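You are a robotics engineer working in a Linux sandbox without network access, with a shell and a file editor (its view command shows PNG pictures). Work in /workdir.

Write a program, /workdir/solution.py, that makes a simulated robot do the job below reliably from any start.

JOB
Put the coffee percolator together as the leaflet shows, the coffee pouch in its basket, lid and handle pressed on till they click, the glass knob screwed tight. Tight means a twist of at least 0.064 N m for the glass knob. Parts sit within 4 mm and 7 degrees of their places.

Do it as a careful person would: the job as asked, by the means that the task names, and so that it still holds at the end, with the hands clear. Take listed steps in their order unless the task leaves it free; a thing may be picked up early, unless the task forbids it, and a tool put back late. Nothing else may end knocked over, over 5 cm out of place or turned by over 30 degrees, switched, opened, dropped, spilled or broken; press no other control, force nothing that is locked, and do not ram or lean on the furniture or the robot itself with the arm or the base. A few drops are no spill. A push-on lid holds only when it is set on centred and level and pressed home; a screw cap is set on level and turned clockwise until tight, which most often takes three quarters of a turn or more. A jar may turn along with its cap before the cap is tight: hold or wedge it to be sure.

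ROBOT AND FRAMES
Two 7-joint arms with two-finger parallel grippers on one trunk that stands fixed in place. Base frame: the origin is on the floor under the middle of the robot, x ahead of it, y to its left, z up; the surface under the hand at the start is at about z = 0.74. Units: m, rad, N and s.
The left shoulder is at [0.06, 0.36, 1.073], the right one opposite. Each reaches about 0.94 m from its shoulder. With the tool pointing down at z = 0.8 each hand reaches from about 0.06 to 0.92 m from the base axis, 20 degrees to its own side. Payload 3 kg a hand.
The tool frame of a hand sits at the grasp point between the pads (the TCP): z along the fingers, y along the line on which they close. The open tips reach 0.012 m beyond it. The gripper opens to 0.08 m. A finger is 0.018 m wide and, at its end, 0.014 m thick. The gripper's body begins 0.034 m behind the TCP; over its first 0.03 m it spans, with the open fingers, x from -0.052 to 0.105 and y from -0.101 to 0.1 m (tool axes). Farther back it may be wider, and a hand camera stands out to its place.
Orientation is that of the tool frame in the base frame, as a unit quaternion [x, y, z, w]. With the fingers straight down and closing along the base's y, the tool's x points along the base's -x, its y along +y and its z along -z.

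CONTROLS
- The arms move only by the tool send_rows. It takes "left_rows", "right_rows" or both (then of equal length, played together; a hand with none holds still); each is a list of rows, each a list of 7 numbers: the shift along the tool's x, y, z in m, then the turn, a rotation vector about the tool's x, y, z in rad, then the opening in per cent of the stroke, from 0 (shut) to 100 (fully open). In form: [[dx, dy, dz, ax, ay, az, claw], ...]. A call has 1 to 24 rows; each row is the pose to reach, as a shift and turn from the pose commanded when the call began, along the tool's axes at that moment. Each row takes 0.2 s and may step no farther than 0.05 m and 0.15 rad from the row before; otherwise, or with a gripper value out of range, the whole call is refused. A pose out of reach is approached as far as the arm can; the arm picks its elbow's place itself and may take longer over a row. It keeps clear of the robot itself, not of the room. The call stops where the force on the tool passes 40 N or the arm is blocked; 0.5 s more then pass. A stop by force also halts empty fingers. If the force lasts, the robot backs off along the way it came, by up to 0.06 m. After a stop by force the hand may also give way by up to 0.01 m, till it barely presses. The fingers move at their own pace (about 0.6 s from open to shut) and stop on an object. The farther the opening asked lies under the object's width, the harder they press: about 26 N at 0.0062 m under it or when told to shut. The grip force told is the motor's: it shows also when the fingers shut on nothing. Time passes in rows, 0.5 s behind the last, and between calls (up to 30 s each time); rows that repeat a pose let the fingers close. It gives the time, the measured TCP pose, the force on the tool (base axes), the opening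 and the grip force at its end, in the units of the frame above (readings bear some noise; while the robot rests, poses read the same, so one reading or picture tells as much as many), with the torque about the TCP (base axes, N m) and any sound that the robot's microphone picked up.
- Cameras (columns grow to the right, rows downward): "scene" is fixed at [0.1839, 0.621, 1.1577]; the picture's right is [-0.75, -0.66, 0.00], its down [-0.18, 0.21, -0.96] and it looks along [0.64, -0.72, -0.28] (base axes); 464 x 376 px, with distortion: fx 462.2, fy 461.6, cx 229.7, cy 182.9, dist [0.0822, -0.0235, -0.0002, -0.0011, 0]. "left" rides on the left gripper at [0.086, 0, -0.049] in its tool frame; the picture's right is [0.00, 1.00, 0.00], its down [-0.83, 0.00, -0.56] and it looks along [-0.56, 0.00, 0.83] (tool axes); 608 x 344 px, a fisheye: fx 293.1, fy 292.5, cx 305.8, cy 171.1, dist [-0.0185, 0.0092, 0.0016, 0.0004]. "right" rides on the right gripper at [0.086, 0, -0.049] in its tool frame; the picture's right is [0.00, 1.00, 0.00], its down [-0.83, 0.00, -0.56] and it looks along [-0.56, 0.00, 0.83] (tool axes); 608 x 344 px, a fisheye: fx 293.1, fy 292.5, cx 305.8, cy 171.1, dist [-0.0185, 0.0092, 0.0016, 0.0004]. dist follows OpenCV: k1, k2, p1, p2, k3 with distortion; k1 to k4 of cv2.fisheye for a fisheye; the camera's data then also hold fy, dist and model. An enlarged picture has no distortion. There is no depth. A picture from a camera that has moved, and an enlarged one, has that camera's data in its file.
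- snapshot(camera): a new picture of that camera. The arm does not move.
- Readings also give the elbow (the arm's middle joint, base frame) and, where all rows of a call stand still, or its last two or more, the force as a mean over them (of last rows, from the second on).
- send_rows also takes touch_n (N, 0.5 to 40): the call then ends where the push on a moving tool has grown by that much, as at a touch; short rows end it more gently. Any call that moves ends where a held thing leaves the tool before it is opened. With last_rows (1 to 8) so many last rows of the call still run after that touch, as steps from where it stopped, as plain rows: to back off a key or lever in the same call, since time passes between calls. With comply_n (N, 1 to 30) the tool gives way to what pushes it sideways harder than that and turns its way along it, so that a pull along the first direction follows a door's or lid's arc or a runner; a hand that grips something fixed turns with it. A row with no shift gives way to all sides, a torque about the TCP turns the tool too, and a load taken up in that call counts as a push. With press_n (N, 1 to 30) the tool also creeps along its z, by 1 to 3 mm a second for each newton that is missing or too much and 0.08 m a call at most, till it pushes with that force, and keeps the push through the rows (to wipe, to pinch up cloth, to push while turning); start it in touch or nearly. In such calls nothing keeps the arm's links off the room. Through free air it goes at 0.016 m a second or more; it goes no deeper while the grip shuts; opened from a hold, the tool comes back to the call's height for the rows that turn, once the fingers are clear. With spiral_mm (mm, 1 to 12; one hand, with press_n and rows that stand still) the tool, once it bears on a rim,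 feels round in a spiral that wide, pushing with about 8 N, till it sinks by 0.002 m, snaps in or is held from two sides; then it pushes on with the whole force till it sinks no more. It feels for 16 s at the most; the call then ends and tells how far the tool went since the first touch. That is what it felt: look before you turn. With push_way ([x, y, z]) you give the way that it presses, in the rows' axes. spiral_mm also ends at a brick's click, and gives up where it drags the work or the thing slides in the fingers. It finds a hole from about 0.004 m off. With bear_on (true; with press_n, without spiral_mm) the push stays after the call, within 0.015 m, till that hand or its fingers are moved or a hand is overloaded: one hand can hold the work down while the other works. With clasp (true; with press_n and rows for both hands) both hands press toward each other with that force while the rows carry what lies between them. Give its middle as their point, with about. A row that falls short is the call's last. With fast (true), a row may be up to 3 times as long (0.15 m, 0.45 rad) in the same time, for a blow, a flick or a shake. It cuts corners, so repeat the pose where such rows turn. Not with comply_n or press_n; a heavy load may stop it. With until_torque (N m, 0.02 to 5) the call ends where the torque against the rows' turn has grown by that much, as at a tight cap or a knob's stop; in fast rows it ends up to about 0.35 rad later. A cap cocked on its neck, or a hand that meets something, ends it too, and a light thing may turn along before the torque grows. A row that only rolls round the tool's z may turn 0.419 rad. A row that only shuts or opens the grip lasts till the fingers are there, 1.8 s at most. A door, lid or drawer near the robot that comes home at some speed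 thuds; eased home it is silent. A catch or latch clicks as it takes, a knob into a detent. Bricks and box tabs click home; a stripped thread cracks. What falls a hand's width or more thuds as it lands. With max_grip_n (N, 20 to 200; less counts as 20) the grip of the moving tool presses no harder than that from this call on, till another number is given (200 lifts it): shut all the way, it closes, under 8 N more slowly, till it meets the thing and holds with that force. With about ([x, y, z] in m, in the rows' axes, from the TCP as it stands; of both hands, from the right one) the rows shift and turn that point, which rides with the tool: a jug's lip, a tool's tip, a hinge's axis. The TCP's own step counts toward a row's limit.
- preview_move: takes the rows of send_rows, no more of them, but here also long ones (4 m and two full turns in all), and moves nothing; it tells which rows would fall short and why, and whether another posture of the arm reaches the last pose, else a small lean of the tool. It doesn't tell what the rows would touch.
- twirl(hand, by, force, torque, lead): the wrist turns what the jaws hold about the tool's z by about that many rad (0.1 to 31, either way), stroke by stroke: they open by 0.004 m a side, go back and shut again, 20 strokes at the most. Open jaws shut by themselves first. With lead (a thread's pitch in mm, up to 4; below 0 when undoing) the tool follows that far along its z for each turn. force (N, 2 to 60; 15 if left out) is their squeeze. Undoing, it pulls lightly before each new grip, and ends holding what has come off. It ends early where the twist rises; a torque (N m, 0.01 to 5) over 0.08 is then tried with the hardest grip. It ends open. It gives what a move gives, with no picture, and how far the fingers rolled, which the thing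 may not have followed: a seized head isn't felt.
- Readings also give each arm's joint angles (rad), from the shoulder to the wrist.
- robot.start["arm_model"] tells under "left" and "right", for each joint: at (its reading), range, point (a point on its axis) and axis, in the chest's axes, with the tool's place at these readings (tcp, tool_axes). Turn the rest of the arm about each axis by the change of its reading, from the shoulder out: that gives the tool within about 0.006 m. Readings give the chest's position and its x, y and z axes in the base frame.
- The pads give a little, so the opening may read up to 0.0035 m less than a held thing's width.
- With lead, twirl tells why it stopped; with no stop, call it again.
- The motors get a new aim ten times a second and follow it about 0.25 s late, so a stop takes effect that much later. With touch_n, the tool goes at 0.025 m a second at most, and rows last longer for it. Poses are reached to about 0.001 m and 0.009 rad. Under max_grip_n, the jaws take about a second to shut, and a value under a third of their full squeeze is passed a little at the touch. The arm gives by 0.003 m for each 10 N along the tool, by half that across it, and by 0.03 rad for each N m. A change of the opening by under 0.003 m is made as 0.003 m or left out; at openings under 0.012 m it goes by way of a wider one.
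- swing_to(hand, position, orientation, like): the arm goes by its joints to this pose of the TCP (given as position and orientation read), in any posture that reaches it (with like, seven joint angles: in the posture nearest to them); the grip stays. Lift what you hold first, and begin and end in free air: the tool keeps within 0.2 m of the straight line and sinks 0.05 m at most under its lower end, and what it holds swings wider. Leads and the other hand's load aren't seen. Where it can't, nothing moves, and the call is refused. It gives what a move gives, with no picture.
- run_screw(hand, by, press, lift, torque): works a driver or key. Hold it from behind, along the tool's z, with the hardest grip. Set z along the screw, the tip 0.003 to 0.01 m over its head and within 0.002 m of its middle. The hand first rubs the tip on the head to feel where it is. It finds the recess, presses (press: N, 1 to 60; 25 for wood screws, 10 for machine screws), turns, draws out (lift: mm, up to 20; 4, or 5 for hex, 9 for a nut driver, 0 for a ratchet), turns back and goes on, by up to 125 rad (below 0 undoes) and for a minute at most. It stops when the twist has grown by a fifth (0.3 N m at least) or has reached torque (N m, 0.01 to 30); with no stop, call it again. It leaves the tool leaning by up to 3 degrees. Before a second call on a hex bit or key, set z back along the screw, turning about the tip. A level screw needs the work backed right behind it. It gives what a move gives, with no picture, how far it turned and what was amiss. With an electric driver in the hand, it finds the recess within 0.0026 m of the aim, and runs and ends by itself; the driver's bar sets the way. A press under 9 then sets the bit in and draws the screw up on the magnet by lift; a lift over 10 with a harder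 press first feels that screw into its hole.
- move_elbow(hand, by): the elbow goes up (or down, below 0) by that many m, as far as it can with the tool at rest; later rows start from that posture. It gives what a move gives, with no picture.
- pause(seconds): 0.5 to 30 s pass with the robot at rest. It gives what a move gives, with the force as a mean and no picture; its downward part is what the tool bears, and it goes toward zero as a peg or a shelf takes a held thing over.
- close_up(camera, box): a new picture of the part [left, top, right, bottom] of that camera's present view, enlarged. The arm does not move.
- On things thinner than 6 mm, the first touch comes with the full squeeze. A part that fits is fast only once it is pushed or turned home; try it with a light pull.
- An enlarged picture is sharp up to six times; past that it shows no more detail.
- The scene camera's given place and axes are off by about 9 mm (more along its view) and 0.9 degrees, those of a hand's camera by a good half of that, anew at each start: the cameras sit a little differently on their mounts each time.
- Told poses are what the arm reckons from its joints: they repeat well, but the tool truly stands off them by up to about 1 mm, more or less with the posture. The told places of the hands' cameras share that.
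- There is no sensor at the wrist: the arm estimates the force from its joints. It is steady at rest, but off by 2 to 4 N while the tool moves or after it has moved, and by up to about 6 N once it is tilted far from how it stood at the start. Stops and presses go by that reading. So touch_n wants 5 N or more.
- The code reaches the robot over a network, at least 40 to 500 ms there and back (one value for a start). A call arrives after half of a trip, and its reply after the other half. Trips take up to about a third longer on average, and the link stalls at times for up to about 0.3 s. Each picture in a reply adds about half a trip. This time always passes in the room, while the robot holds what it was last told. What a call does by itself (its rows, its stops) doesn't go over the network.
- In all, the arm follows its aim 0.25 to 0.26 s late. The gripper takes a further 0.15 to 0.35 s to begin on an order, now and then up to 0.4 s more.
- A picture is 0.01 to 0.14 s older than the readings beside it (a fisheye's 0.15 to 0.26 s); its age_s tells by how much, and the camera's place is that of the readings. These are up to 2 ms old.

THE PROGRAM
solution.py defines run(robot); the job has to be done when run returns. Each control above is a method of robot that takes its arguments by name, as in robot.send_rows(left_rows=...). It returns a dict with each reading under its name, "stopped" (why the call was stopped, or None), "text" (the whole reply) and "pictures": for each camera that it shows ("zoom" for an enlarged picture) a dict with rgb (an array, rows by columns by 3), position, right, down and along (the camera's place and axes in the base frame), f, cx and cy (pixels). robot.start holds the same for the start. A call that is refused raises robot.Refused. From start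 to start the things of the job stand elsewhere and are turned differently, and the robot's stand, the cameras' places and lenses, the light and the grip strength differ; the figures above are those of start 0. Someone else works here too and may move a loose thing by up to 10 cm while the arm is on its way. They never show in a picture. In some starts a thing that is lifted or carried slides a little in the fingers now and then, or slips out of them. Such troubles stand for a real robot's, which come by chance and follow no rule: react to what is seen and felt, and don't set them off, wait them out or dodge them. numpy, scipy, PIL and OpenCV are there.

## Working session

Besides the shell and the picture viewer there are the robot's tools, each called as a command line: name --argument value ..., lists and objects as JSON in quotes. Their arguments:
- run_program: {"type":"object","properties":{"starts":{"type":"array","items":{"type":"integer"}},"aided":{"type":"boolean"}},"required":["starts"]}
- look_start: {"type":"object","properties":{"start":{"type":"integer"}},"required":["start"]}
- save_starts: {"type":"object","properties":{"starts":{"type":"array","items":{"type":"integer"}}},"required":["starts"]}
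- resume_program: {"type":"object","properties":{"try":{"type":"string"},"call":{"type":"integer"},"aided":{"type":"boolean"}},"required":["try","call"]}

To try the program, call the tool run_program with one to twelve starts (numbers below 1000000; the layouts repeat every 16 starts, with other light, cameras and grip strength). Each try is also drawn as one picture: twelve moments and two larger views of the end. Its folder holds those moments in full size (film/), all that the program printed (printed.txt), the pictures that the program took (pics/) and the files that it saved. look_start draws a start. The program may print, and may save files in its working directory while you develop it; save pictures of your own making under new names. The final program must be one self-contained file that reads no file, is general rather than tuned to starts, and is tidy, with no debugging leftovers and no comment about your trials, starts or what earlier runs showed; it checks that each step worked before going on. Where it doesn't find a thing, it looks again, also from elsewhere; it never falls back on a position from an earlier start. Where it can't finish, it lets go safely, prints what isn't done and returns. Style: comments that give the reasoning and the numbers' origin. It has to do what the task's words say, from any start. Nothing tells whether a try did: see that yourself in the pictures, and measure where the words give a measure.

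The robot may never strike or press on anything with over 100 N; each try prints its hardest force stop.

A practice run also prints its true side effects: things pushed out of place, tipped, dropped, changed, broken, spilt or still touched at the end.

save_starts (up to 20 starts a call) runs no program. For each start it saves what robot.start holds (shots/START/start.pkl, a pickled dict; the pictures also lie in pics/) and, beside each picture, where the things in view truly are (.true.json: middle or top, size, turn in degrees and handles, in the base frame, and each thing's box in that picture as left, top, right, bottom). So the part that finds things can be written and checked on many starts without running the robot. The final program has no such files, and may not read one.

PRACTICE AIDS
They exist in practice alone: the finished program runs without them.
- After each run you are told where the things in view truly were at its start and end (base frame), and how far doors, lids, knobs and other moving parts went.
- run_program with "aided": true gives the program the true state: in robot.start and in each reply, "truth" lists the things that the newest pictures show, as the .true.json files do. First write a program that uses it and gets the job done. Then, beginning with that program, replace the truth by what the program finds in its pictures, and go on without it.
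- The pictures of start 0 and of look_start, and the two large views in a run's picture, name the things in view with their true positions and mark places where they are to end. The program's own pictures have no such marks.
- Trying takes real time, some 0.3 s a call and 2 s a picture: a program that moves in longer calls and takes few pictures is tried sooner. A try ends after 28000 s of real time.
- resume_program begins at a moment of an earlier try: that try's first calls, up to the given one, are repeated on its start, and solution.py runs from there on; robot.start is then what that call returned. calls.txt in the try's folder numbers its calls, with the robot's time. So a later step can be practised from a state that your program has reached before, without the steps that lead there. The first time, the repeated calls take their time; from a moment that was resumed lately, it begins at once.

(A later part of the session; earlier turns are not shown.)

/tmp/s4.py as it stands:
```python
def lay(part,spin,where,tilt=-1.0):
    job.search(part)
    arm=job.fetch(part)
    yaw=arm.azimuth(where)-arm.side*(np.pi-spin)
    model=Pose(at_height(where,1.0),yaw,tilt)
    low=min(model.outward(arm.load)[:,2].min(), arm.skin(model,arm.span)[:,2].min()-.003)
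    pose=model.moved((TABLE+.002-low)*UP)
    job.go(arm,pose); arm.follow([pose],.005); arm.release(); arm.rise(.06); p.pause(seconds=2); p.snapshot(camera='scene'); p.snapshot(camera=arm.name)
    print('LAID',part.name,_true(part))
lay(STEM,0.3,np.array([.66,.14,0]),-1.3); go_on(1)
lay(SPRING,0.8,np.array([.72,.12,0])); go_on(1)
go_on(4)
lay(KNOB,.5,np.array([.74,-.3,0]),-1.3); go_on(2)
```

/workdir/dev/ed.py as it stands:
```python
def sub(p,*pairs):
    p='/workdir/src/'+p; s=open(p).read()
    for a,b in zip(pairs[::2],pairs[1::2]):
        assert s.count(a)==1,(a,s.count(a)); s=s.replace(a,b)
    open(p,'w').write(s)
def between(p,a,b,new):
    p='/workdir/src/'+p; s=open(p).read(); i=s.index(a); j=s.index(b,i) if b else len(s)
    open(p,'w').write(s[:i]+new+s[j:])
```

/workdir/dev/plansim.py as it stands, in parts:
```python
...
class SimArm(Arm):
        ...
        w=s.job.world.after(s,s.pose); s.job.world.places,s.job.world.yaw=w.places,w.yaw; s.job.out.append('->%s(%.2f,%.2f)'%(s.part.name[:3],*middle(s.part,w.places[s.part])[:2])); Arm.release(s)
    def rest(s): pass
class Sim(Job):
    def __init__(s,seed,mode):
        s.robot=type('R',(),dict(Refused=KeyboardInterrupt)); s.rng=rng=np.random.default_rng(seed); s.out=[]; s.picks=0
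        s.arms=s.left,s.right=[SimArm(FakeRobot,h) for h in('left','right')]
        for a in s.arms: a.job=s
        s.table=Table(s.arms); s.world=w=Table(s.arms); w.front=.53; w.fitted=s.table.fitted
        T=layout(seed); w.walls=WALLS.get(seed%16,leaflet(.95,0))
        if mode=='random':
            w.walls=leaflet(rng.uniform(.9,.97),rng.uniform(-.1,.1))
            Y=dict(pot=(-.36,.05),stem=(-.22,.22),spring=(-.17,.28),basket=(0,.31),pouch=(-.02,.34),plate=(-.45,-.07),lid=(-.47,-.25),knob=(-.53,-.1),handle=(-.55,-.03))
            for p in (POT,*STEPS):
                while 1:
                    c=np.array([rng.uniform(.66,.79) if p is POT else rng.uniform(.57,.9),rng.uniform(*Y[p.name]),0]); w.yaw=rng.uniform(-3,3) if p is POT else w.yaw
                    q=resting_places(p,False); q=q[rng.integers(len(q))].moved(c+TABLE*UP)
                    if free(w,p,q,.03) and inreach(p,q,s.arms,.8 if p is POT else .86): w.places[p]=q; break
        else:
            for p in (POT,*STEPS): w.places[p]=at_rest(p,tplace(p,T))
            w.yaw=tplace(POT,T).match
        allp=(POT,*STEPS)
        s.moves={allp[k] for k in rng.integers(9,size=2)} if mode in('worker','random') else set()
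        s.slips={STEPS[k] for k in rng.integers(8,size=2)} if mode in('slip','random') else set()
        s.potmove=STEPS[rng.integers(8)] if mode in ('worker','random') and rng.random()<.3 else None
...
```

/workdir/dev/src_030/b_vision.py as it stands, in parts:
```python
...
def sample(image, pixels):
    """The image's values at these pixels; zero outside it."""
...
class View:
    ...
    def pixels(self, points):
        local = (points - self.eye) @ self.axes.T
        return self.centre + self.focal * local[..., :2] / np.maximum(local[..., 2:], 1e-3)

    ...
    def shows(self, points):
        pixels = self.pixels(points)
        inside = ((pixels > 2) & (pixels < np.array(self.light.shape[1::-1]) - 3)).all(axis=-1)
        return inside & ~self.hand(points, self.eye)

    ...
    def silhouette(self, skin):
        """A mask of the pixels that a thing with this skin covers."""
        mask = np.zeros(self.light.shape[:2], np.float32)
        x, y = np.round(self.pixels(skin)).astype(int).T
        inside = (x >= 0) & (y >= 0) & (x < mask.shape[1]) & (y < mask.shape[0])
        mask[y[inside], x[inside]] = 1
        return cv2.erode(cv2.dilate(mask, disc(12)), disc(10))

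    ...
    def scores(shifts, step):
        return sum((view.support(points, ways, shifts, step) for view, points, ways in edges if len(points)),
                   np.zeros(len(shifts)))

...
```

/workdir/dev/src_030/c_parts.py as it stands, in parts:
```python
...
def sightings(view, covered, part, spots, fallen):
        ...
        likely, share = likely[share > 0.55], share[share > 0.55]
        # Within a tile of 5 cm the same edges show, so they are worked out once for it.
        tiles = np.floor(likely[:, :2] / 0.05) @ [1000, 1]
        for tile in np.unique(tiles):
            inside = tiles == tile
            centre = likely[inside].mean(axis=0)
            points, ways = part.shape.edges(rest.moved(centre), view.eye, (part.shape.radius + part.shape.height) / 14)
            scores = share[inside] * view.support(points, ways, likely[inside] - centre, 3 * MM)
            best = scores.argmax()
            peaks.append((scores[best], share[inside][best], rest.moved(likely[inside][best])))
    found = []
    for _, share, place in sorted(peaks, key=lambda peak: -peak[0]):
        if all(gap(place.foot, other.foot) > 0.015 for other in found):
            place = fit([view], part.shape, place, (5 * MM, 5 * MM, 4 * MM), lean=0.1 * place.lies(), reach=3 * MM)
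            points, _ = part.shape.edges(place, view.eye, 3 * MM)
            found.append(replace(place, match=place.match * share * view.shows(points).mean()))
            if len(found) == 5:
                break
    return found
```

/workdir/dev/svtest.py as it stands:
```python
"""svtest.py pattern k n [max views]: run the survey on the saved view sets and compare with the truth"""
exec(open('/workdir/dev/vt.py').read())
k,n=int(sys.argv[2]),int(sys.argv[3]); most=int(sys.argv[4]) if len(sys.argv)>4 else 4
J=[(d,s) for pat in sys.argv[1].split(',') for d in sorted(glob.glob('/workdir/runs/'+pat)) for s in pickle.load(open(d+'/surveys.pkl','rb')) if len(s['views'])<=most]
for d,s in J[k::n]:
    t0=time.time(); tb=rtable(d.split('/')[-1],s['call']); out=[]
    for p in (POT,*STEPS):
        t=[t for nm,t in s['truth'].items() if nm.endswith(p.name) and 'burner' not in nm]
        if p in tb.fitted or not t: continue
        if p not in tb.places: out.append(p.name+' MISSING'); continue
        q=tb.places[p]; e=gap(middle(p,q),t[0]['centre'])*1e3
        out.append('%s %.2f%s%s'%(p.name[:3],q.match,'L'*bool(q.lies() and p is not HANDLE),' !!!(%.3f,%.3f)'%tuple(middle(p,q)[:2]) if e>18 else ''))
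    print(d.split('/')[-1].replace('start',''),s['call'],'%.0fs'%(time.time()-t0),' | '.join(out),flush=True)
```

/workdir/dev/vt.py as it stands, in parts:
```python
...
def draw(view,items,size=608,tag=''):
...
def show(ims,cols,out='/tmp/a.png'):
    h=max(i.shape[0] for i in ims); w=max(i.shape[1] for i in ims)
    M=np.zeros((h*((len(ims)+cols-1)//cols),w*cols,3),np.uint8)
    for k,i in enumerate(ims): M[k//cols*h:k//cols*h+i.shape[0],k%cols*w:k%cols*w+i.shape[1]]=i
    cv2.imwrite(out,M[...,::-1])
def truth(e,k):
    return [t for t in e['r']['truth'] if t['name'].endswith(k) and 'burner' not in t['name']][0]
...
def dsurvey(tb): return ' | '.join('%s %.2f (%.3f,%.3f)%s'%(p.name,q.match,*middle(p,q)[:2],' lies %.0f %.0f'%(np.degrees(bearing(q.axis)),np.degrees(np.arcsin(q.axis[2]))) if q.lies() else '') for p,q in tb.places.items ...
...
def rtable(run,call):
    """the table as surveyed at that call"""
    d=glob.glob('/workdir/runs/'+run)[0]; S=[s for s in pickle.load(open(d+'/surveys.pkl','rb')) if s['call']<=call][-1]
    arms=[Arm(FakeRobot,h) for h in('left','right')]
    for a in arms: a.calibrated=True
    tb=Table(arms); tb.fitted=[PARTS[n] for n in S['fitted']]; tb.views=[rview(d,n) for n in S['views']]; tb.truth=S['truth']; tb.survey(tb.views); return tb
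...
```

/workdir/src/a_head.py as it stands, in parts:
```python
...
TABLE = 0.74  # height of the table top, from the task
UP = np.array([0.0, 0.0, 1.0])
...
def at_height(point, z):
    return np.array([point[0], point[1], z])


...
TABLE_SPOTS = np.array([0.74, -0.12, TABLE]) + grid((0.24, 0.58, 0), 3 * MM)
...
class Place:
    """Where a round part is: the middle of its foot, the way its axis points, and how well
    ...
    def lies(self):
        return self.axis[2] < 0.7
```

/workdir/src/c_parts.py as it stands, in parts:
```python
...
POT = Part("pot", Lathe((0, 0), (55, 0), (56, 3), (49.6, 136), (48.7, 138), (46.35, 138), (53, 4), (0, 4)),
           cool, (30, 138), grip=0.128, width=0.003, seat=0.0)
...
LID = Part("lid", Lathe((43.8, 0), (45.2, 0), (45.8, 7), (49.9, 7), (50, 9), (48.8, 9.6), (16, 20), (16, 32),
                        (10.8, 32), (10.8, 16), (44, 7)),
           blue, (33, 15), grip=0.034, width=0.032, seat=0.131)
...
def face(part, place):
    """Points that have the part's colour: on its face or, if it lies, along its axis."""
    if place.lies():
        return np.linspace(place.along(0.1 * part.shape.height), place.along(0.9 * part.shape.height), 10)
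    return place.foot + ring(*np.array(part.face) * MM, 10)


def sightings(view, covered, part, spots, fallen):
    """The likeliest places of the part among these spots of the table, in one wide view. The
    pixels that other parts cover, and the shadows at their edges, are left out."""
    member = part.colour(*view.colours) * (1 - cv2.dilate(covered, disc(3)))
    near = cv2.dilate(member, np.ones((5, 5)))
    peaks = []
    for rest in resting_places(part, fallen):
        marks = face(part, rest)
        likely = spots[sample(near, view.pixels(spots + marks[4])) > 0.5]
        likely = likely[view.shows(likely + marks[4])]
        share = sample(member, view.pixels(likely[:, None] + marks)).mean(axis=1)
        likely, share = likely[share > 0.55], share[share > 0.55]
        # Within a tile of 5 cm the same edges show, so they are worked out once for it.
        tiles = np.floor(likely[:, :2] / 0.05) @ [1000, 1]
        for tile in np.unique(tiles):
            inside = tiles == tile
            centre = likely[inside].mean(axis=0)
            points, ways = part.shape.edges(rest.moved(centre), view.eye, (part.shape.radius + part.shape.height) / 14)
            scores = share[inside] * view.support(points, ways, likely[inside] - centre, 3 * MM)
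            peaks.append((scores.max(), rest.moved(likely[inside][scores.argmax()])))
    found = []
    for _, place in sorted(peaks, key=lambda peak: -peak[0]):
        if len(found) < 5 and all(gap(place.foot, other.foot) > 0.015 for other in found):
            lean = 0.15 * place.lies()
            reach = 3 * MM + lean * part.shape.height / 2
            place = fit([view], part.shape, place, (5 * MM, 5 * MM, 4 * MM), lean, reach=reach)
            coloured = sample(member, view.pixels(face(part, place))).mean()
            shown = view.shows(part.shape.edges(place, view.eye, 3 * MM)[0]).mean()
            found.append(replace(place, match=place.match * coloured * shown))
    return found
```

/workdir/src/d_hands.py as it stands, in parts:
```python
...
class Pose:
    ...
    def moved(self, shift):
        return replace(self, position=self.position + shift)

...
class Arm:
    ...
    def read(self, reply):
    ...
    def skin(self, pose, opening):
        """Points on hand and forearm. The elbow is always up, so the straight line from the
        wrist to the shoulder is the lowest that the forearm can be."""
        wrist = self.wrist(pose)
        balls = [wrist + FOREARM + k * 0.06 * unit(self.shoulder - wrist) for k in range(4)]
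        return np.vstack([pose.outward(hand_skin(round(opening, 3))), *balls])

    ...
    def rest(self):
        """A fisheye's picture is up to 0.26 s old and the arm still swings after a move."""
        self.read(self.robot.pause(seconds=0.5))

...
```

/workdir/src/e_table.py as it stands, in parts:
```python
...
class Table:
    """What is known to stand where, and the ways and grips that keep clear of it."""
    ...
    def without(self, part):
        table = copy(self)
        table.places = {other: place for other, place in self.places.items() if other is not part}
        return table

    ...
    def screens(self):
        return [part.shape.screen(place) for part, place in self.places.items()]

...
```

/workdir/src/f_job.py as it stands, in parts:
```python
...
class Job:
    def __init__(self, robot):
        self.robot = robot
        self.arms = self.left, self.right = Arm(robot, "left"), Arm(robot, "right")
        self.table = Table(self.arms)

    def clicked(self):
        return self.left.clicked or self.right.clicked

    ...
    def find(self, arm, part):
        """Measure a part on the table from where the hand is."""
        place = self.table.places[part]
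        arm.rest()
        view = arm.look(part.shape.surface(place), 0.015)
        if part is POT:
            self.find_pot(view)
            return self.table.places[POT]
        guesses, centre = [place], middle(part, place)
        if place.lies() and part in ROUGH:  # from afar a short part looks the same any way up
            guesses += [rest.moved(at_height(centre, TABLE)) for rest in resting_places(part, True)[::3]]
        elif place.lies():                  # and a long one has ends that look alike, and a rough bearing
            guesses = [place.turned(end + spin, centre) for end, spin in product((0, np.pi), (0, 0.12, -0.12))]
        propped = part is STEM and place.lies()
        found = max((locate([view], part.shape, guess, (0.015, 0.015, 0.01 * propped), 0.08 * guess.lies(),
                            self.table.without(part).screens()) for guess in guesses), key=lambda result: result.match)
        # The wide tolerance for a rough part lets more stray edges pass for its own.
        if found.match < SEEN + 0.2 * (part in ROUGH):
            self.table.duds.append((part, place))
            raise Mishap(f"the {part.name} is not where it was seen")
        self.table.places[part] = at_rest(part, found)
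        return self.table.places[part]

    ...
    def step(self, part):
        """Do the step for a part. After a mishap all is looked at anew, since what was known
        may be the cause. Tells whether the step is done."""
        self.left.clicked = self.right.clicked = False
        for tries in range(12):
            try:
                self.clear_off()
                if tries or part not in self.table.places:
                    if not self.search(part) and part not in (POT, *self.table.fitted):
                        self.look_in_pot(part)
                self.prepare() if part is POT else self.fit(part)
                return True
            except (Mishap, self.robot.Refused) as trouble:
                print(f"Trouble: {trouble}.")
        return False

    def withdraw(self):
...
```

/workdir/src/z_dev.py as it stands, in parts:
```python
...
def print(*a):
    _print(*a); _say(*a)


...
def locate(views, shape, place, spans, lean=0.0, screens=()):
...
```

```bash
cd /workdir && cat > /tmp/v1.py <<'E'
exec(open('/workdir/dev/vt.py').read())
tb=rtable('030_start47',59); print(dsurvey(tb))
t=[t for n,t in tb.truth.items() if n.endswith('lid')][0]; print(t)
ims=[]
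for v in tb.views:
    pl=Place(at_height(t['centre'],TABLE),UP)
    cov=np.zeros(v.light.shape[:2],np.float32); cov=v.silhouette(tb.skin(POT))
    spots=TABLE_SPOTS
    print([(round(q.match,2),np.round(q.foot,3)) for q in sightings(v,cov,LID,spots,False)])
    ims.append(draw(v,[(LID.shape,pl)],400))
show(ims,4)
E
python3 /tmp/v1.py; grep -n "survey" runs/030_start47/dev.txt | cut -c1-260; sed -n 555,575p runs/034_start34/calls.txt | cut -c1-250
```

```text
pot 0.80 (0.717,-0.421) | basket 0.94 (0.596,0.129) | stem 1.04 (0.795,0.071) | pouch 0.73 (0.648,0.260) | plate 1.31 (0.824,-0.296) | knob 1.42 (0.737,-0.117) | handle 1.06 (0.857,-0.029) lies 42 1 | spring 0.78 (0.721,-0.025)
{'name': 'percolator lid', 'centre': [0.83, -0.447, 0.756], 'size': [0.1, 0.1, 0.032], 'yaw': -37.0, 'tilt': 0, 'foot_top_z': [0.74, 0.772]}
[]
[]
[(np.float64(0.18), array([ 0.834, -0.443,  0.74 ])), (np.float64(0.04), array([ 0.851, -0.446,  0.74 ]))]
[]
2:[17 34s] survey 4 front 0.529 yaw 74 pot 1.00 (0.657,-0.362) lid 1.41 (0.829,-0.447) bas 0.93 (0.597,0.128) ste 1.12 (0.795,0.068) pou 0.72 (0.648,0.260) pla 1.33 (0.821,-0.295) kno 1.42 (0.734,-0.117) han 1.05 (0.859,-0.029) spr 0.92 (0.721,-0.027)
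7:[59 118s] survey 4 front 0.530 yaw 74 pot 0.79 (0.717,-0.421) bas 0.95 (0.596,0.129) ste 1.08 (0.795,0.068) pou 0.73 (0.648,0.260) pla 1.31 (0.824,-0.296) kno 1.42 (0.737,-0.117) han 1.00 (0.859,-0.029) spr 0.78 (0.721,-0.025) lid 0.55 (0.831,-0.448)
18:[110 225s] survey 4 front 0.532 yaw 70 pot 0.99 (0.616,-0.164) lid 1.36 (0.831,-0.447) bas 1.07 (0.597,0.126) ste 1.13 (0.793,0.069) pou 0.84 (0.648,0.255) pla 1.30 (0.823,-0.296) kno 1.41 (0.737,-0.117) han 0.88 (0.854,-0.030) spr 0.84 (0.720,-0.025)
180:[411 760s] survey 4 front 0.531 yaw -106 pot 0.74 (0.645,-0.001) han 1.13 (0.856,-0.030)
182:[425 792s] survey 8 front 0.531 yaw -106 pot 0.87 (0.645,-0.001) han 1.24 (0.856,-0.031)
555 1467.2 s send_rows
556 1469.8 s send_rows
557 1475.0 s swing_to
558 1479.4 s send_rows
559 1480.7 s pause
560 1481.0 s close_up
561 1485.1 s send_rows
562 1486.4 s pause
563 1486.8 s close_up
564 1492.5 s send_rows
565 1493.9 s send_rows
566 1495.0 s swing_to
567 1500.0 s send_rows
568 1501.3 s pause
569 1501.6 s close_up
570 1505.8 s send_rows
571 1507.1 s pause
572 1507.4 s close_up
573 1515.8 s send_rows
574 1516.9 s swing_to
575 1522.6 s send_rows
```

View /tmp/a.png

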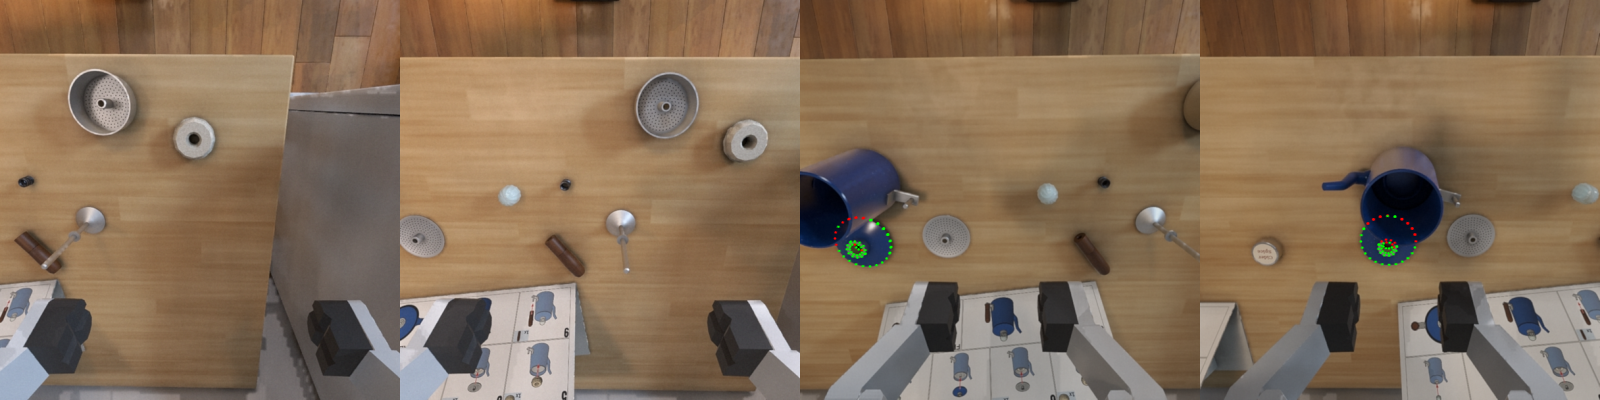

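```bash
cd /workdir && cat > /tmp/e1.py <<'E'
exec(open('/workdir/dev/ed.py').read())
sub('c_parts.py','''            peaks.append((scores.max(), rest.moved(likely[inside][scores.argmax()])))
''','''            best = scores.argmax()
            peaks.append((scores[best], share[inside][best], rest.moved(likely[inside][best])))
''','for _, place in sorted(peaks','for _, share, place in sorted(peaks','''            coloured = sample(member, view.pixels(face(part, place))).mean()
''','''            share = max(share, sample(member, view.pixels(face(part, place))).mean())
''','place.match * coloured * shown','place.match * share * shown')
E
python3 /tmp/e1.py; cp src/c_parts.py /tmp/c_max.py; sed -i '/share = max(share, sample/d' src/c_parts.py; (python3 dev/svtest.py '030_start47,034*' 0 2 > /tmp/s0.txt 2>&1 & python3 dev/svtest.py '030_start47,034*' 1 2 > /tmp/s1.txt 2>&1; wait); cat /tmp/s0.txt /tmp/s1.txt | sort
```

```text
030_47 110 7s pot 0.94 | ste 1.09 | spr 0.84 | bas 1.23 | pou 0.84 | pla 1.30 | lid 1.31 | kno 1.41 | han 0.93
030_47 17 7s pot 1.00 | ste 1.08 | spr 0.92 | bas 1.04 | pou 0.72 | pla 1.33 | lid 1.34 | kno 1.42 | han 1.12
030_47 411 4s pot 0.75 | han 1.23
030_47 59 6s pot 0.81 | ste 1.04 | spr 0.78 | bas 0.94 | pou 0.73 | pla 1.31 | lid MISSING | kno 1.42 | han 1.06
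034_34 122 8s pot 1.03 | ste 0.90L | spr 1.19 | bas 1.05 | pou 0.67 | pla 1.30 | lid 1.40 | kno 1.24 | han 1.36
034_34 190 8s pot 1.03 | ste 0.87L | spr 1.09 | bas 1.05 | pou 0.88 | pla 1.31 | lid 1.38 | kno 1.25 | han 1.31
034_34 20 6s pot 1.02 | ste 1.08 | spr 1.20 | bas 1.03 | pou 0.85 | pla 1.30 | lid 1.39 | kno 1.26 | han 1.36
034_34 261 8s pot 1.01 | ste 0.89L | spr 1.15 | bas 1.01 | pou 0.90 | pla 1.29 | lid 1.40 | kno 1.24 | han 1.27
034_34 371 8s pot 1.03 | ste 1.02L | spr 1.16 | bas 1.02 | pou 0.85 | pla 1.29 | lid 1.39 | kno 1.28 | han 1.31
034_34 482 5s pot 1.01 | spr 1.07 | bas 1.04 | pou 0.88 | pla 1.28 | lid 1.39 | kno 1.25 | han 1.36
034_34 540 7s pot 1.00 | spr 0.96L | bas 1.05 | pou 0.84 | pla 1.29 | lid 1.38 | kno 1.25 | han 1.36
034_34 59 8s pot 1.05 | ste 0.89L | spr 1.03 | bas 1.04 | pou 0.83 | pla 1.28 | lid 1.41 | kno 1.35 | han 1.29
034_34 596 7s pot 1.03 | spr 0.90L | bas 1.07 | pou 0.79 | pla 1.27 | lid 1.42 | kno 1.35 | han 1.28
```

```bash
cd /workdir && cat > /tmp/e1.py <<'E'
exec(open('/workdir/dev/ed.py').read())
sub('c_parts.py','''        likely = spots[sample(near, view.pixels(spots + marks[4])) > 0.5]
        likely = likely[view.shows(likely + marks[4])]
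''','''        likely = spots[sample(near, view.pixels(spots[:, None] + marks[2::5])).max(axis=1) > 0.5]
        likely = likely[view.shows(likely + marks.mean(axis=0))]
''')
sub('f_job.py','''        found = max((locate([view], part.shape, guess, (0.015, 0.015, 0.01 * propped), 0.08 * guess.lies(),
                            self.table.without(part).screens()) for guess in guesses), key=lambda result: result.match)
''','''        results = [locate([view], part.shape, guess, (0.015, 0.015, 0.01 * propped), 0.08 * guess.lies(),
                          self.table.without(part).screens()) for guess in guesses]
        # In a near tie, as between the two ends of the spring, it lies as was thought.
        found = max(results, key=lambda result: result.match + 0.04 * result.axis @ place.axis)
''','''            except (Mishap, self.robot.Refused) as trouble:
                print(f"Trouble: {trouble}.")
        return False''','''            except self.troubles as trouble:
                print(f"Trouble: {trouble}.")
        return False''','''            except (Mishap, self.robot.Refused) as trouble:
                print(f"Trouble: {trouble}.")

''','''            except self.troubles as trouble:
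                print(f"Trouble: {trouble}.")

''','''        self.table = Table(self.arms)
''','''        self.table = Table(self.arms)
        # numpy raises ValueError where a picture holds nothing to measure.
        self.troubles = (Mishap, robot.Refused, ValueError)
''')
E
python3 /tmp/e1.py; (python3 dev/svtest.py '030*,034*' 0 2 > /tmp/s0.txt 2>&1 & python3 dev/svtest.py '030*,034*' 1 2 > /tmp/s1.txt 2>&1; wait); cat /tmp/s0.txt /tmp/s1.txt | sort > /tmp/after.txt; wc -l /tmp/after.txt; grep -E '!!!|MISS|Error' /tmp/after.txt; grep -E '^034|^030_47' /tmp/after.txt; sed -n 570,590p runs/034_start34/calls.txt | head -0; grep -n "" runs/034_start34/dev.txt | sed -n 268,280p | cut -c1-200
```

```text
52 /tmp/after.txt
030_47 110 10s pot 0.94 | ste 1.09 | spr 0.84 | bas 1.23 | pou 0.84 | pla 1.30 | lid 1.35 | kno 1.41 | han 0.93
030_47 17 9s pot 1.00 | ste 1.08 | spr 0.92 | bas 1.04 | pou 0.72 | pla 1.33 | lid 1.36 | kno 1.42 | han 1.12
030_47 411 6s pot 0.74 | han 1.23
030_47 59 11s pot 0.81 | ste 1.04 | spr 0.78 | bas 0.94 | pou 0.73 | pla 1.31 | lid 0.59 | kno 1.42 | han 1.06
034_34 122 14s pot 1.03 | ste 0.90L | spr 1.19 | bas 1.05 | pou 0.67 | pla 1.30 | lid 1.40 | kno 1.24 | han 1.36
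034_34 190 14s pot 1.03 | ste 0.87L | spr 1.09 | bas 1.05 | pou 0.88 | pla 1.31 | lid 1.38 | kno 1.25 | han 1.31
034_34 20 9s pot 1.02 | ste 1.08 | spr 1.20 | bas 1.03 | pou 0.85 | pla 1.30 | lid 1.39 | kno 1.26 | han 1.36
034_34 261 14s pot 1.01 | ste 0.89L | spr 1.15 | bas 1.01 | pou 0.90 | pla 1.29 | lid 1.40 | kno 1.24 | han 1.27
034_34 371 14s pot 1.03 | ste 1.02L | spr 1.16 | bas 1.02 | pou 0.85 | pla 1.29 | lid 1.39 | kno 1.28 | han 1.31
034_34 482 8s pot 1.01 | spr 1.07 | bas 1.04 | pou 0.88 | pla 1.28 | lid 1.39 | kno 1.25 | han 1.36
034_34 540 13s pot 1.00 | spr 0.96L | bas 1.05 | pou 0.84 | pla 1.29 | lid 1.38 | kno 1.25 | han 1.36
034_34 59 14s pot 1.05 | ste 0.89L | spr 1.03 | bas 1.04 | pou 0.83 | pla 1.28 | lid 1.41 | kno 1.35 | han 1.29
034_34 596 13s pot 1.03 | spr 0.90L | bas 1.07 | pou 0.79 | pla 1.27 | lid 1.42 | kno 1.35 | han 1.28
268:[559 1706s]   send l {'touch_n': 8} [0.7119 0.133  0.7564] F [-1.4, 0.0, 0.8] w 0.0323 
269:[560 1708s]   send l {'max_grip_n': 200} [0.7119 0.133  0.7565] F [-1.2, -0.3, 0.5] w 0.0141 
270:[560 1708s] picked spring left tilt18 roll0 yaw-188 cost5.1 hold [-8.5  0.4 12.2]
271:[570 1723s] Trouble: the left arm fell short.
272:[572 1729s]   settled in 1 [-0.28 -0.44  0.2 ] [ 6.1 -3.8 -3.4]
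273:[573 1730s]   send l {'touch_n': 8} [0.7076 0.1327 0.7566] F [-1.2, -0.6, 1.7] w 0.0141 
274:[575 1733s] set down at [0.7085 0.1334 0.8056]
275:[581 1753s]   swing left [-2.429, 0.67, 2.334, 2.539, -0.522, 1.152, 0.26] 
276:[590 1773s]   swing left [0.087, -0.464, -0.25, 2.557, -0.124, 1.044, -0.075] 
277:[596 1785s]   pot yaw -8 -8.0
278:[596 1785s] survey 4 front 0.532 yaw -8 pot 1.03 (0.660,-0.090) lid 1.42 (0.814,-0.251) bas 1.07 (0.692,0.241) pou 0.80 (0.608,0.065) pla 1.27 (0.809,-0.448) kno 1.35 (0.713,-0.264) han 1.25 (0.61
279:[596 1785s] === FIT spring
280:[598 1796s]   swing right [-1.105, -0.688, 0.84, 2.531, 0.543, 1.171, -0.625] 
```

```bash
cd /workdir && cat > /tmp/e1.py <<'E'
exec(open('/workdir/dev/ed.py').read())
sub('c_parts.py','view.pixels(spots[:, None] + marks[2::5])).max(axis=1)','view.pixels(spots + marks[2::5, None])).max(axis=0)',
'view.pixels(likely[:, None] + marks)).mean(axis=1)','view.pixels(likely + marks[:, None])).mean(axis=0)')
E
python3 /tmp/e1.py; python3 dev/svtest.py '030_start47' 0 1; sed -i 's/    def rest(s): pass/    def rest(s): pass\n    def unwind(s): pass/; s/s.table=Table(s.arms); s.world/s.troubles=(Mishap,); s.table=Table(s.arms); s.world/' dev/plansim.py; python3 dev/mkres.py 030_start34 90 /tmp/s4.py
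```

```text
030_47 17 8s pot 1.00 | ste 1.08 | spr 0.92 | bas 1.04 | pou 0.72 | pla 1.33 | lid 1.36 | kno 1.42 | han 1.12
030_47 59 9s pot 0.81 | ste 1.04 | spr 0.78 | bas 0.94 | pou 0.73 | pla 1.31 | lid 0.59 | kno 1.42 | han 1.06
030_47 110 7s pot 0.94 | ste 1.09 | spr 0.84 | bas 1.23 | pou 0.84 | pla 1.30 | lid 1.35 | kno 1.41 | han 0.93
030_47 411 4s pot 0.74 | han 1.23
1846 solution.py
dict_keys(['right', 'left']) []
```

resume_program --try "030_start34" --call 90 --aided true

```text
start 34: the program ran to its end; ended at 4759 s after 1986 calls; force stops 0; side effects: none; picture: runs/035_start34/film.png
truly, at the start (base frame, m): percolator pot middle [0.695, -0.063, 0.809], turned -7.0 degrees; pump stem middle [0.767, 0.091, 0.811], turned -100.0 degrees; basket spring middle [0.845, -0.007, 0.749], turned -70.0 degrees; coffee basket middle [0.691, 0.241, 0.76], turned -136.0 degrees; coffee pouch middle [0.606, 0.067, 0.753], turned -77.0 degrees; spreader plate middle [0.807, -0.446, 0.748], turned 122.0 degrees; percolator lid middle [0.812, -0.249, 0.756], turned 86.0 degrees; glass knob middle [0.712, -0.261, 0.756], turned 53.0 degrees; wooden handle middle [0.616, -0.388, 0.753], turned -23.0 degrees
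truly, at the end (base frame, m): percolator pot middle [0.689, -0.05, 0.809], turned -65.0 degrees; pump stem middle [0.69, -0.051, 0.815], turned -179.0 degrees; basket spring middle [0.69, -0.05, 0.815], turned 5.0 degrees; coffee basket middle [0.69, -0.051, 0.844], turned -113.0 degrees; spreader plate middle [0.69, -0.051, 0.872], turned 7.0 degrees; percolator lid middle [0.69, -0.052, 0.887], turned -30.0 degrees; glass knob middle [0.69, -0.052, 0.915], turned 112.0 degrees; wooden handle middle [0.616, -0.388, 0.753], turned -23.0 degrees; burner grate middle [0.735, 0.728, 0.965], turned 0.0 degrees; burner cap middle [0.734, 0.728, 0.954], turned 0.0 degrees
truly, parts that move: red gift box left inner wall turns from 90 (shut) to 0 (open) degrees: -0 at the start, -0 to -0 on the way, -0 at the end; red gift box left wall top turns from 90 (shut) to 0 (open) degrees: -0 at the start, -0 to -0 on the way, -0 at the end; red gift box left back ear turns from 90 (shut) to 0 (open) degrees: 0 at the start, 0 to 0 on the way, 0 at the end; red gift box left lid wing turns from 90 (shut) to 0 (open) degrees: 0 at the start, 0 to 0 on the way, 0 at the end; red gift box left outer wall turns from 90 (shut) to 0 (open) degrees: -0 at the start, -0 to -0 on the way, -0 at the end; red gift box left front ear turns from 90 (shut) to 0 (open) degrees: -0 at the start, -0 to -0 on the way, -0 at the end; red gift box lid turns from 90 (shut) to 0 (open) degrees: -0 at the start, -0 to -0 on the way, -0 at the end; red gift box tuck flap turns from 90 (shut) to 0 (open) degrees: -0 at the start, -0 to -0 on the way, -0 at the end
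LAID stem {'name': 'pump stem', 'centre': [0.704, 0.133, 0.755], 'size': [0.052, 0.052, 0.142], 'yaw': 86.0, 'tilt': 99, 'foot_top_z': [0.716, 0.794]}
LAID spring {'name': 'basket spring', 'centre': [0.712, 0.128, 0.747], 'size': [0.016, 0.016, 0.018], 'yaw': -71.0, 'tilt': 90, 'foot_top_z': [0.737, 0.758]}
LAID knob {'name': 'glass knob', 'centre': [0.715, -0.289, 0.756], 'size': [0.032, 0.032, 0.033], 'yaw': -83.0, 'tilt': 180, 'foot_top_z': [0.74, 0.773]}
Trouble: the knob doesn't get tight.
Trouble: the knob doesn't get tight.
Trouble: the knob is not on the lid.
Trouble: the knob is not on the lid.
Trouble: the knob is not on the lid.
Trouble: the knob is not on the lid.
Trouble: the knob is not on the lid.
Trouble: the right hand met something on its way down.
Trouble: the knob is not on the lid.
Trouble: the knob is not on the lid.
Trouble: the knob is not where it was seen.
Trouble: the knob is not on the lid.
FAILED knob
```

```bash
cd /workdir && grep -E "survey|picked|set down|Trouble|LAID|lowered|seated|FIT|see (find|measure_load|screw) knob" runs/035_start34/dev.txt | cut -c1-190 | head -90; python3 see.py 035_start34 'knob' 6 260 >/dev/null 2>&1; cat see.py
```

```text
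[20 238s] survey 4 front 0.532 yaw -8 pot 1.00 (0.660,-0.089) lid 1.40 (0.814,-0.251) bas 1.07 (0.692,0.241) ste 1.03 (0.768,0.091) pou 0.85 (0.608,0.066) pla 1.28 (0.809,-0.448) kno 1.29 (0
[32 270s] picked stem left tilt0 roll0 yaw-21 cost0.0 hold [  0.2  -0.1 131.9]
[40 287s] LAID stem {'name': 'pump stem', 'centre': [0.704, 0.133, 0.755], 'size': [0.052, 0.052, 0.142], 'yaw': 86.0, 'tilt': 99, 'foot_top_z': [0.716, 0.794]}
[61 338s] survey 4 front 0.532 yaw -8 pot 1.04 (0.661,-0.090) lid 1.38 (0.813,-0.252) bas 1.05 (0.691,0.242) pou 0.81 (0.608,0.065) pla 1.28 (0.809,-0.449) kno 1.35 (0.713,-0.264) han 1.38 (
[61 338s] === FIT stem
[72 374s] picked stem left* tilt0 roll0 yaw-32 cost6.8 hold [-37.2  -0.5 -11.5]
[77 381s] set down at [0.7807 0.0943 0.8167]
[88 405s] picked stem left tilt18 roll0 yaw-20 cost1.9 hold [-78.4  -0.4  14.3]
[94 420s] set down at [0.7202 0.0473 0.8747]
[102 439s] picked stem left tilt0 roll0 yaw-25 cost0.0 hold [  0.6   0.1 131.5]
[116 466s] lowered: left 0.9 (entry 134.0 end -1.0) xy off [-1.5  -0.42] hold [  0.5  -0.5 130.6] [-0.003  0.002 -1.   ]
[121 472s]   see is_seated stem m0.93 at [ 0.6583 -0.0877  0.7447] moved [-1.3  0.4  0.7] lean 0.1 err [0.3 0.2 0.7] tilt 0
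[121 472s] seated stem True {'centre': [0.658, -0.088, 0.815], 'tilt': 0, 'foot_top_z': [0.744, 0.886]}
[141 518s] survey 4 front 0.532 yaw -8 pot 0.99 (0.660,-0.090) lid 1.42 (0.814,-0.251) bas 1.04 (0.691,0.241) pou 0.81 (0.608,0.065) pla 1.27 (0.809,-0.448) kno 1.39 (0.713,-0.264) han 1.37 
[156 559s] picked spring left* tilt-34 roll0 yaw-220 cost11.8 hold [-9.3 -0.2 13.6]
[163 578s] set down at [0.75   0.0295 0.8058]
[171 599s] picked spring left tilt0 roll0 yaw-101 cost1.3 hold [-0.6  0.2 13.2]
[179 614s] LAID spring {'name': 'basket spring', 'centre': [0.712, 0.128, 0.747], 'size': [0.016, 0.016, 0.018], 'yaw': -71.0, 'tilt': 90, 'foot_top_z': [0.737, 0.758]}
[199 662s] survey 4 front 0.532 yaw -8 pot 1.00 (0.661,-0.090) lid 1.40 (0.813,-0.251) bas 1.05 (0.691,0.242) pou 0.85 (0.608,0.065) pla 1.29 (0.809,-0.448) kno 1.39 (0.713,-0.264) han 1.33 
[199 662s] === FIT spring
[209 695s] picked spring left* tilt0 roll11 yaw20 cost8.2 hold [ 8.7 -0.3 11.7]
[215 708s] set down at [0.7182 0.1362 0.811 ]
[224 733s] picked spring left tilt26 roll0 yaw71 cost0.7 hold [-7.3  0.1 13.5]
[231 753s] set down at [0.561  0.1473 0.8209]
[242 785s] picked spring right tilt0 roll0 yaw75 cost0.2 hold [ 0.3 -0.2 14. ]
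[250 799s] lowered: left 40.7 (entry 80.0 end 40.0) xy off [-0.48 -0.26] hold [-0.5  0.4 14. ] [ 0.004 -0.002 -1.   ]
[255 806s]   see is_seated spring m0.97 at [ 0.6577 -0.089   0.8068] moved [-1.8  1.  -0. ] lean 0.0 err [ 0.7 -1.   0.3] tilt 180
[255 806s] seated spring True {'centre': [0.657, -0.088, 0.815], 'tilt': 180, 'foot_top_z': [0.806, 0.824]}
[262 822s] === FIT basket
[270 838s] picked basket left tilt0 roll0 yaw-11 cost0.0 hold [ 0.7 -0.1 32. ]
[284 861s] lowered: left 0.4 (entry 62.0 end -1.0) xy off [-0.14  0.14] hold [ 0.6 -0.4 31.7] [-0.003 -0.005 -1.   ]
[289 868s]   see is_seated basket m0.92 at [ 0.6581 -0.0875  0.8254] moved [-1.4  0.3  1.3] lean 0.1 err [0.1 0.4 1.4] tilt 0
[289 868s] seated basket True {'centre': [0.658, -0.088, 0.844], 'tilt': 0, 'foot_top_z': [0.824, 0.864]}
[294 881s] === FIT pouch
[302 900s] picked pouch left tilt0 roll0 yaw-43 cost0.1 hold [ 0.2 -0.  17.3]
[317 923s] lowered: left 46.9 (entry 59.0 end 47.2) xy off [-0.22  0.74] hold [ 0.   1.2 17.3] [ 0.005 -0.004 -1.   ]
[322 928s]   see is_seated pouch m0.88 at [ 0.6583 -0.0877  0.8271] moved [-1.4  0.1  0. ] lean 0.0 err [0.3 0.3 0.1] tilt 0
[322 928s] seated pouch True {'centre': [0.658, -0.088, 0.84], 'tilt': 0, 'foot_top_z': [0.827, 0.853]}
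[327 945s] === FIT plate
[335 961s] picked plate right tilt0 roll0 yaw-7 cost0.3 hold [-0.4  0.1 16.3]
[349 982s] lowered: left 0.5 (entry 22.0 end -1.0) xy off [0.   0.52] hold [-0.8  0.1 15.4] [ 0.     0.002 -1.   ]
[354 988s]   see is_seated plate m0.97 at [ 0.6588 -0.0889  0.8647] moved [-0.9  0.8  0.7] lean 0.3 err [ 0.8 -0.8  0.7] tilt 0
[354 988s] seated plate True {'centre': [0.658, -0.088, 0.872], 'tilt': 0, 'foot_top_z': [0.864, 0.88]}
[359 999s] === FIT lid
[367 1016s] picked lid right tilt0 roll0 yaw8 cost0.5 hold [ 0.1  0.2 32.7]
[375 1031s] lowered: left 1.8 (entry 7.0 end -2.0) xy off [0.13 0.  ] hold [-0.2 -0.2 32.1] [ 0.002 -0.    -1.   ]
[381 1040s]   see is_seated lid m0.87 at [ 0.6602 -0.0891  0.8712] moved [ 0.  -0.  -0.1] lean 0.1 err [ 1.1 -1.1  0.2] tilt 0
[381 1040s] seated lid True {'centre': [0.659, -0.088, 0.887], 'tilt': 0, 'foot_top_z': [0.871, 0.903]}
[401 1085s] survey 4 front 0.532 yaw -10 pot 0.71 (0.660,-0.088) kno 1.25 (0.713,-0.263) han 1.35 (0.617,-0.390)
[417 1124s] survey 8 front 0.532 yaw -8 pot 0.71 (0.660,-0.088) kno 1.45 (0.713,-0.263) han 1.35 (0.617,-0.390)
[434 1169s] survey 12 front 0.532 yaw -8 pot 0.74 (0.660,-0.087) kno 1.45 (0.713,-0.263) han 1.39 (0.617,-0.390)
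[438 1187s]   see find knob m0.96 at [ 0.7125 -0.2623  0.74  ] moved [-0.6  1.2 -0. ] lean 0.0 err [ 0.5 -1.3  0.5] tilt 0
[442 1195s] picked knob right tilt0 roll0 yaw-7 cost0.1 hold [ 0.4  0.1 20.5]
[451 1215s] LAID knob {'name': 'glass knob', 'centre': [0.715, -0.289, 0.756], 'size': [0.032, 0.032, 0.033], 'yaw': -83.0, 'tilt': 180, 'foot_top_z': [0.74, 0.773]}
[472 1264s] survey 4 front 0.532 yaw -10 pot 0.69 (0.660,-0.088) kno 1.36 (0.718,-0.288) han 1.33 (0.617,-0.390)
[488 1303s] survey 8 front 0.532 yaw -8 pot 0.71 (0.660,-0.088) kno 1.45 (0.718,-0.291) han 1.33 (0.617,-0.390)
[505 1348s] survey 12 front 0.532 yaw -8 pot 0.74 (0.660,-0.087) kno 1.45 (0.718,-0.291) han 1.38 (0.617,-0.390)
[510 1368s]   see is_seated knob m0.66 at [ 0.6597 -0.0887  0.8972] moved [-0.2  0.   0. ] lean 0.0 err [-55.3 200.3 157.7] tilt 180
[515 1378s]   see is_seated knob m0.72 at [ 0.6601 -0.0893  0.8974] moved [ 0.1 -0.3  0. ] lean 0.0 err [-54.9 199.7 157.9] tilt 180
[515 1378s] seated knob False {'centre': [0.715, -0.289, 0.756], 'tilt': 180, 'foot_top_z': [0.74, 0.773]}
[515 1378s] === FIT knob
[520 1388s]   see find knob m0.76 at [ 0.7176 -0.2895  0.74  ] moved [-0.8  1.2  0. ] lean 0.0 err [ 2.6 -0.5  0.5] tilt 180
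[523 1395s] picked knob right tilt0 roll0 yaw6 cost0.0 hold [ 0.2 -0.1 20.8]
[527 1407s]   see measure_load knob m0.80 at [ 0.633  -0.1116  0.9288] moved [ 0.7 -0.6  0. ] lean 0.0 err [-1.1 -2.5  0.3] tilt 179 TRUE-vs-grip(tool) [ 2.6 -0.4  0.3]
[537 1420s] lowered: left 3.0 (entry 6.0 end 0.0) xy off [ 0.13 -0.49] hold [ 0.3  0.8 20.8] [ 0.004  0.006 -1.   ]
[545 1433s]   see screw knob m0.80 at [ 0.6637 -0.0879  0.9015] moved [-0.  -0.   2.2] lean 0.0 err [ 0.7 -0.9  3. ] tilt 180
[560 1462s]   see screw knob m0.73 at [ 0.6642 -0.0874  0.9046] moved [-0.  -0.   5.1] lean 0.0 err [ 0.2 -1.4  6.1] tilt 179
[574 1490s]   see screw knob m0.77 at [ 0.6647 -0.0868  0.9017] moved [-0.  -0.   2.2] lean 0.0 err [ 0.7 -0.8  3.2] tilt 179
[588 1519s]   see screw knob m0.78 at [ 0.6655 -0.0856  0.9016] moved [-0.  0.  2.] lean 0.0 err [ 0.5 -0.6  3.1] tilt 179
[602 1547s]   see screw knob m0.74 at [ 0.6663 -0.0852  0.9021] moved [-0.   0.   2.8] lean 0.0 err [ 0.3 -1.2  3.6] tilt 179
[616 1575s]   see screw knob m0.81 at [ 0.6669 -0.0844  0.9017] moved [0.  0.  2.6] lean 0.0 err [ 0.9 -1.4  3.2] tilt 178
[630 1604s]   see screw knob m0.77 at [ 0.6673 -0.0838  0.9014] moved [-0.   0.   2.1] lean 0.0 err [ 0.3 -0.8  2.9] tilt 179
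[644 1632s]   see screw knob m0.79 at [ 0.668  -0.0832  0.9017] moved [-0.  -0.   2.5] lean 0.0 err [ 0.  -1.2  3.2] tilt 179
[658 1660s]   see screw knob m0.75 at [ 0.6687 -0.0828  0.9021] moved [-0.   0.   2.9] lean 0.0 err [ 0.7 -1.8  3.6] tilt 179
[672 1688s]   see screw knob m0.79 at [ 0.6692 -0.0822  0.9016] moved [-0.  -0.   2.3] lean 0.0 err [ 1.2 -1.2  3.1] tilt 179
[686 1717s]   see screw knob m0.77 at [ 0.6701 -0.0811  0.9023] moved [-0.  0.  3.] lean 0.0 err [ 0.1 -1.1  3.8] tilt 179
[700 1745s]   see screw knob m0.76 at [ 0.6701 -0.0808  0.9017] moved [-0.   0.   2.4] lean 0.0 err [ 0.1 -0.8  3.2] tilt 178
[714 1773s]   see screw knob m0.83 at [ 0.6705 -0.0804  0.9016] moved [0.  0.  2.4] lean 0.0 err [ 0.5 -1.4  3.1] tilt 179
[729 1802s]   see screw knob m0.75 at [ 0.671  -0.0801  0.9032] moved [-0. -0.  4.] lean 0.0 err [-0.  -1.1  4.7] tilt 179
[738 1822s] Trouble: the knob doesn't get tight.
[758 1866s] survey 4 front 0.532 yaw -32 pot 0.69 (0.672,-0.077) han 1.31 (0.617,-0.389)
[774 1904s] survey 8 front 0.532 yaw -32 pot 0.73 (0.672,-0.077) han 1.31 (0.617,-0.389)
[791 1948s] survey 12 front 0.532 yaw -32 pot 0.76 (0.672,-0.077) han 1.38 (0.617,-0.390)
[791 1948s] === FIT knob
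[796 1967s]   see screw knob m0.76 at [ 0.6718 -0.0787  0.9019] moved [-0.  -0.   2.4] lean 0.0 err [ 0.8 -0.7  3.4] tilt 179
[810 1995s]   see screw knob m0.76 at [ 0.6723 -0.0781  0.9016] moved [-0.   0.   2.2] lean 0.0 err [ 0.3 -1.1  3.1] tilt 179
[824 2024s]   see screw knob m0.75 at [ 0.6727 -0.0779  0.9043] moved [-0.  -0.   4.9] lean 0.0 err [ 0.7 -0.9  5.8] tilt 179
[838 2052s]   see screw knob m0.82 at [ 0.6733 -0.077   0.9014] moved [0.  0.  2.1] lean 0.0 err [ 0.3 -1.   2.9] tilt 179
[853 2082s]   see screw knob m0.74 at [ 0.6738 -0.0764  0.904 ] moved [-0.  -0.   4.8] lean 0.0 err [ 0.8 -1.4  5.5] tilt 179
[868 2112s]   see screw knob m0.79 at [ 0.6744 -0.0756  0.9015] moved [-0.  -0.   2.2] lean 0.0 err [ 0.4 -1.6  3. ] tilt 179
import sys,glob,re,cv2,numpy as np
# see.py RUN regex cols width
d=sorted(glob.glob('/workdir/runs/'+sys.argv[1]+'*')); F=[f for r in d for f in sorted(glob.glob(r+'/see_*.jpg')) if re.search(sys.argv[2],f.split('/')[-1])]
cols,w=int(sys.argv[3]),int(sys.argv[4]); ims=[]
for f in F[:cols*6]:
    im=cv2.resize(cv2.imread(f),(w,w),interpolation=cv2.INTER_AREA); cv2.putText(im,f.split('/')[-2][9:],(4,w-6),0,.5,(0,255,255)); ims.append(im)
M=np.zeros((w*((len(ims)+cols-1)//cols),w*cols,3),np.uint8)
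for k,i in enumerate(ims): M[k//cols*w:k//cols*w+w,k%cols*w:k%cols*w+w]=i
cv2.imwrite('/tmp/a.png',M); print(len(F))
```

```bash
cd /workdir && grep -h "Trouble" runs/02[1-6]_*/dev.txt runs/030_*/dev.txt | sed 's/^\[[^]]*\] //' | sort | uniq -c | sort -nr; ls runs | sed 's/_.*//' | uniq -c | tr '\n' ' '; grep -l "knob is not in" runs/*/dev.txt runs/*/printed.txt; grep -i -h "knob" runs/020_*/printed.txt | cut -c1-220 | head -30; python3 see.py 035_start34 '_(438|510|515|520|527|545)_.*knob' 6 260
```

```text
     27 Trouble: no hand gets at the handle.
     11 Trouble: no hand gets at the spring.
      9 Trouble: the handle is not in the fingers.
      8 Trouble: the left arm fell short.
      4 Trouble: the spring is not where it was seen.
      2 Trouble: the stem is not in the fingers.
      2 Trouble: the spring is not in the fingers.
      2 Trouble: the right arm stopped: stopped in row 5 (right hand): the force on the tool passed its limit at 44 N (the readings are from after the stop); the commanded pose is now the measured one.
      2 Trouble: the plate is not where it was seen.
      2 Trouble: the fingers shut on 0 mm, which isn't the spring.
      1 Trouble: the right arm stopped: stopped in row 7 (right hand): the force on the tool passed its limit at 57 N (the readings are from after the stop); the commanded pose is now the measured one.
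      1 Trouble: the right arm stopped: stopped in row 7 (right hand): the force on the tool passed its limit at 48 N (the readings are from after the stop); the commanded pose is now the measured one.
      1 Trouble: the right arm stopped: stopped in row 6 (right hand): the force on the tool passed its limit at 56 N (the readings are from after the stop); the commanded pose is now the measured one.
      1 Trouble: the right arm stopped: stopped in row 6 (right hand): the force on the tool passed its limit at 46 N (the readings are from after the stop); the commanded pose is now the measured one.
      1 Trouble: the right arm stopped: stopped in row 5 (right hand): the force on the tool passed its limit at 43 N (the readings are from after the stop); the commanded pose is now the measured one.
      1 Trouble: the right arm stopped: stopped in row 3 (right hand): the force on the tool passed its limit at 55 N (the readings are from after the stop); the commanded pose is now the measured one.
      1 Trouble: the pouch is not in the fingers.
      1 Trouble: the pot is not where it was seen.
      1 Trouble: the pin is not where it was seen.
      1 Trouble: the lid is not in the fingers.
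      1 Trouble: the left hand met something on its way down.
      1 Trouble: the left arm stopped: stopped in row 13 (left hand): the held thing left the tool; the commanded pose is now the measured one.
      1 Trouble: the handle is not where it was seen.
      1 Trouble: the fingers shut on 0 mm, which isn't the handle.
      1 Trouble: the basket is not where it was seen.
      1 Trouble: the basket is not in the fingers.
      1 Trouble: no hand gets at the knob.
      1 002       1 003       1 004       1 005       1 006       1 007       1 008       1 009       1 010       1 011       1 012       1 013       1 014       4 015      12 016       1 017       1 018       6 019      12 020       6 021       1 022       1 023       1 024       1 025      12 026       1 027       1 028       1 029      12 030       1 031       1 032       1 033       1 034       1 035 6
```

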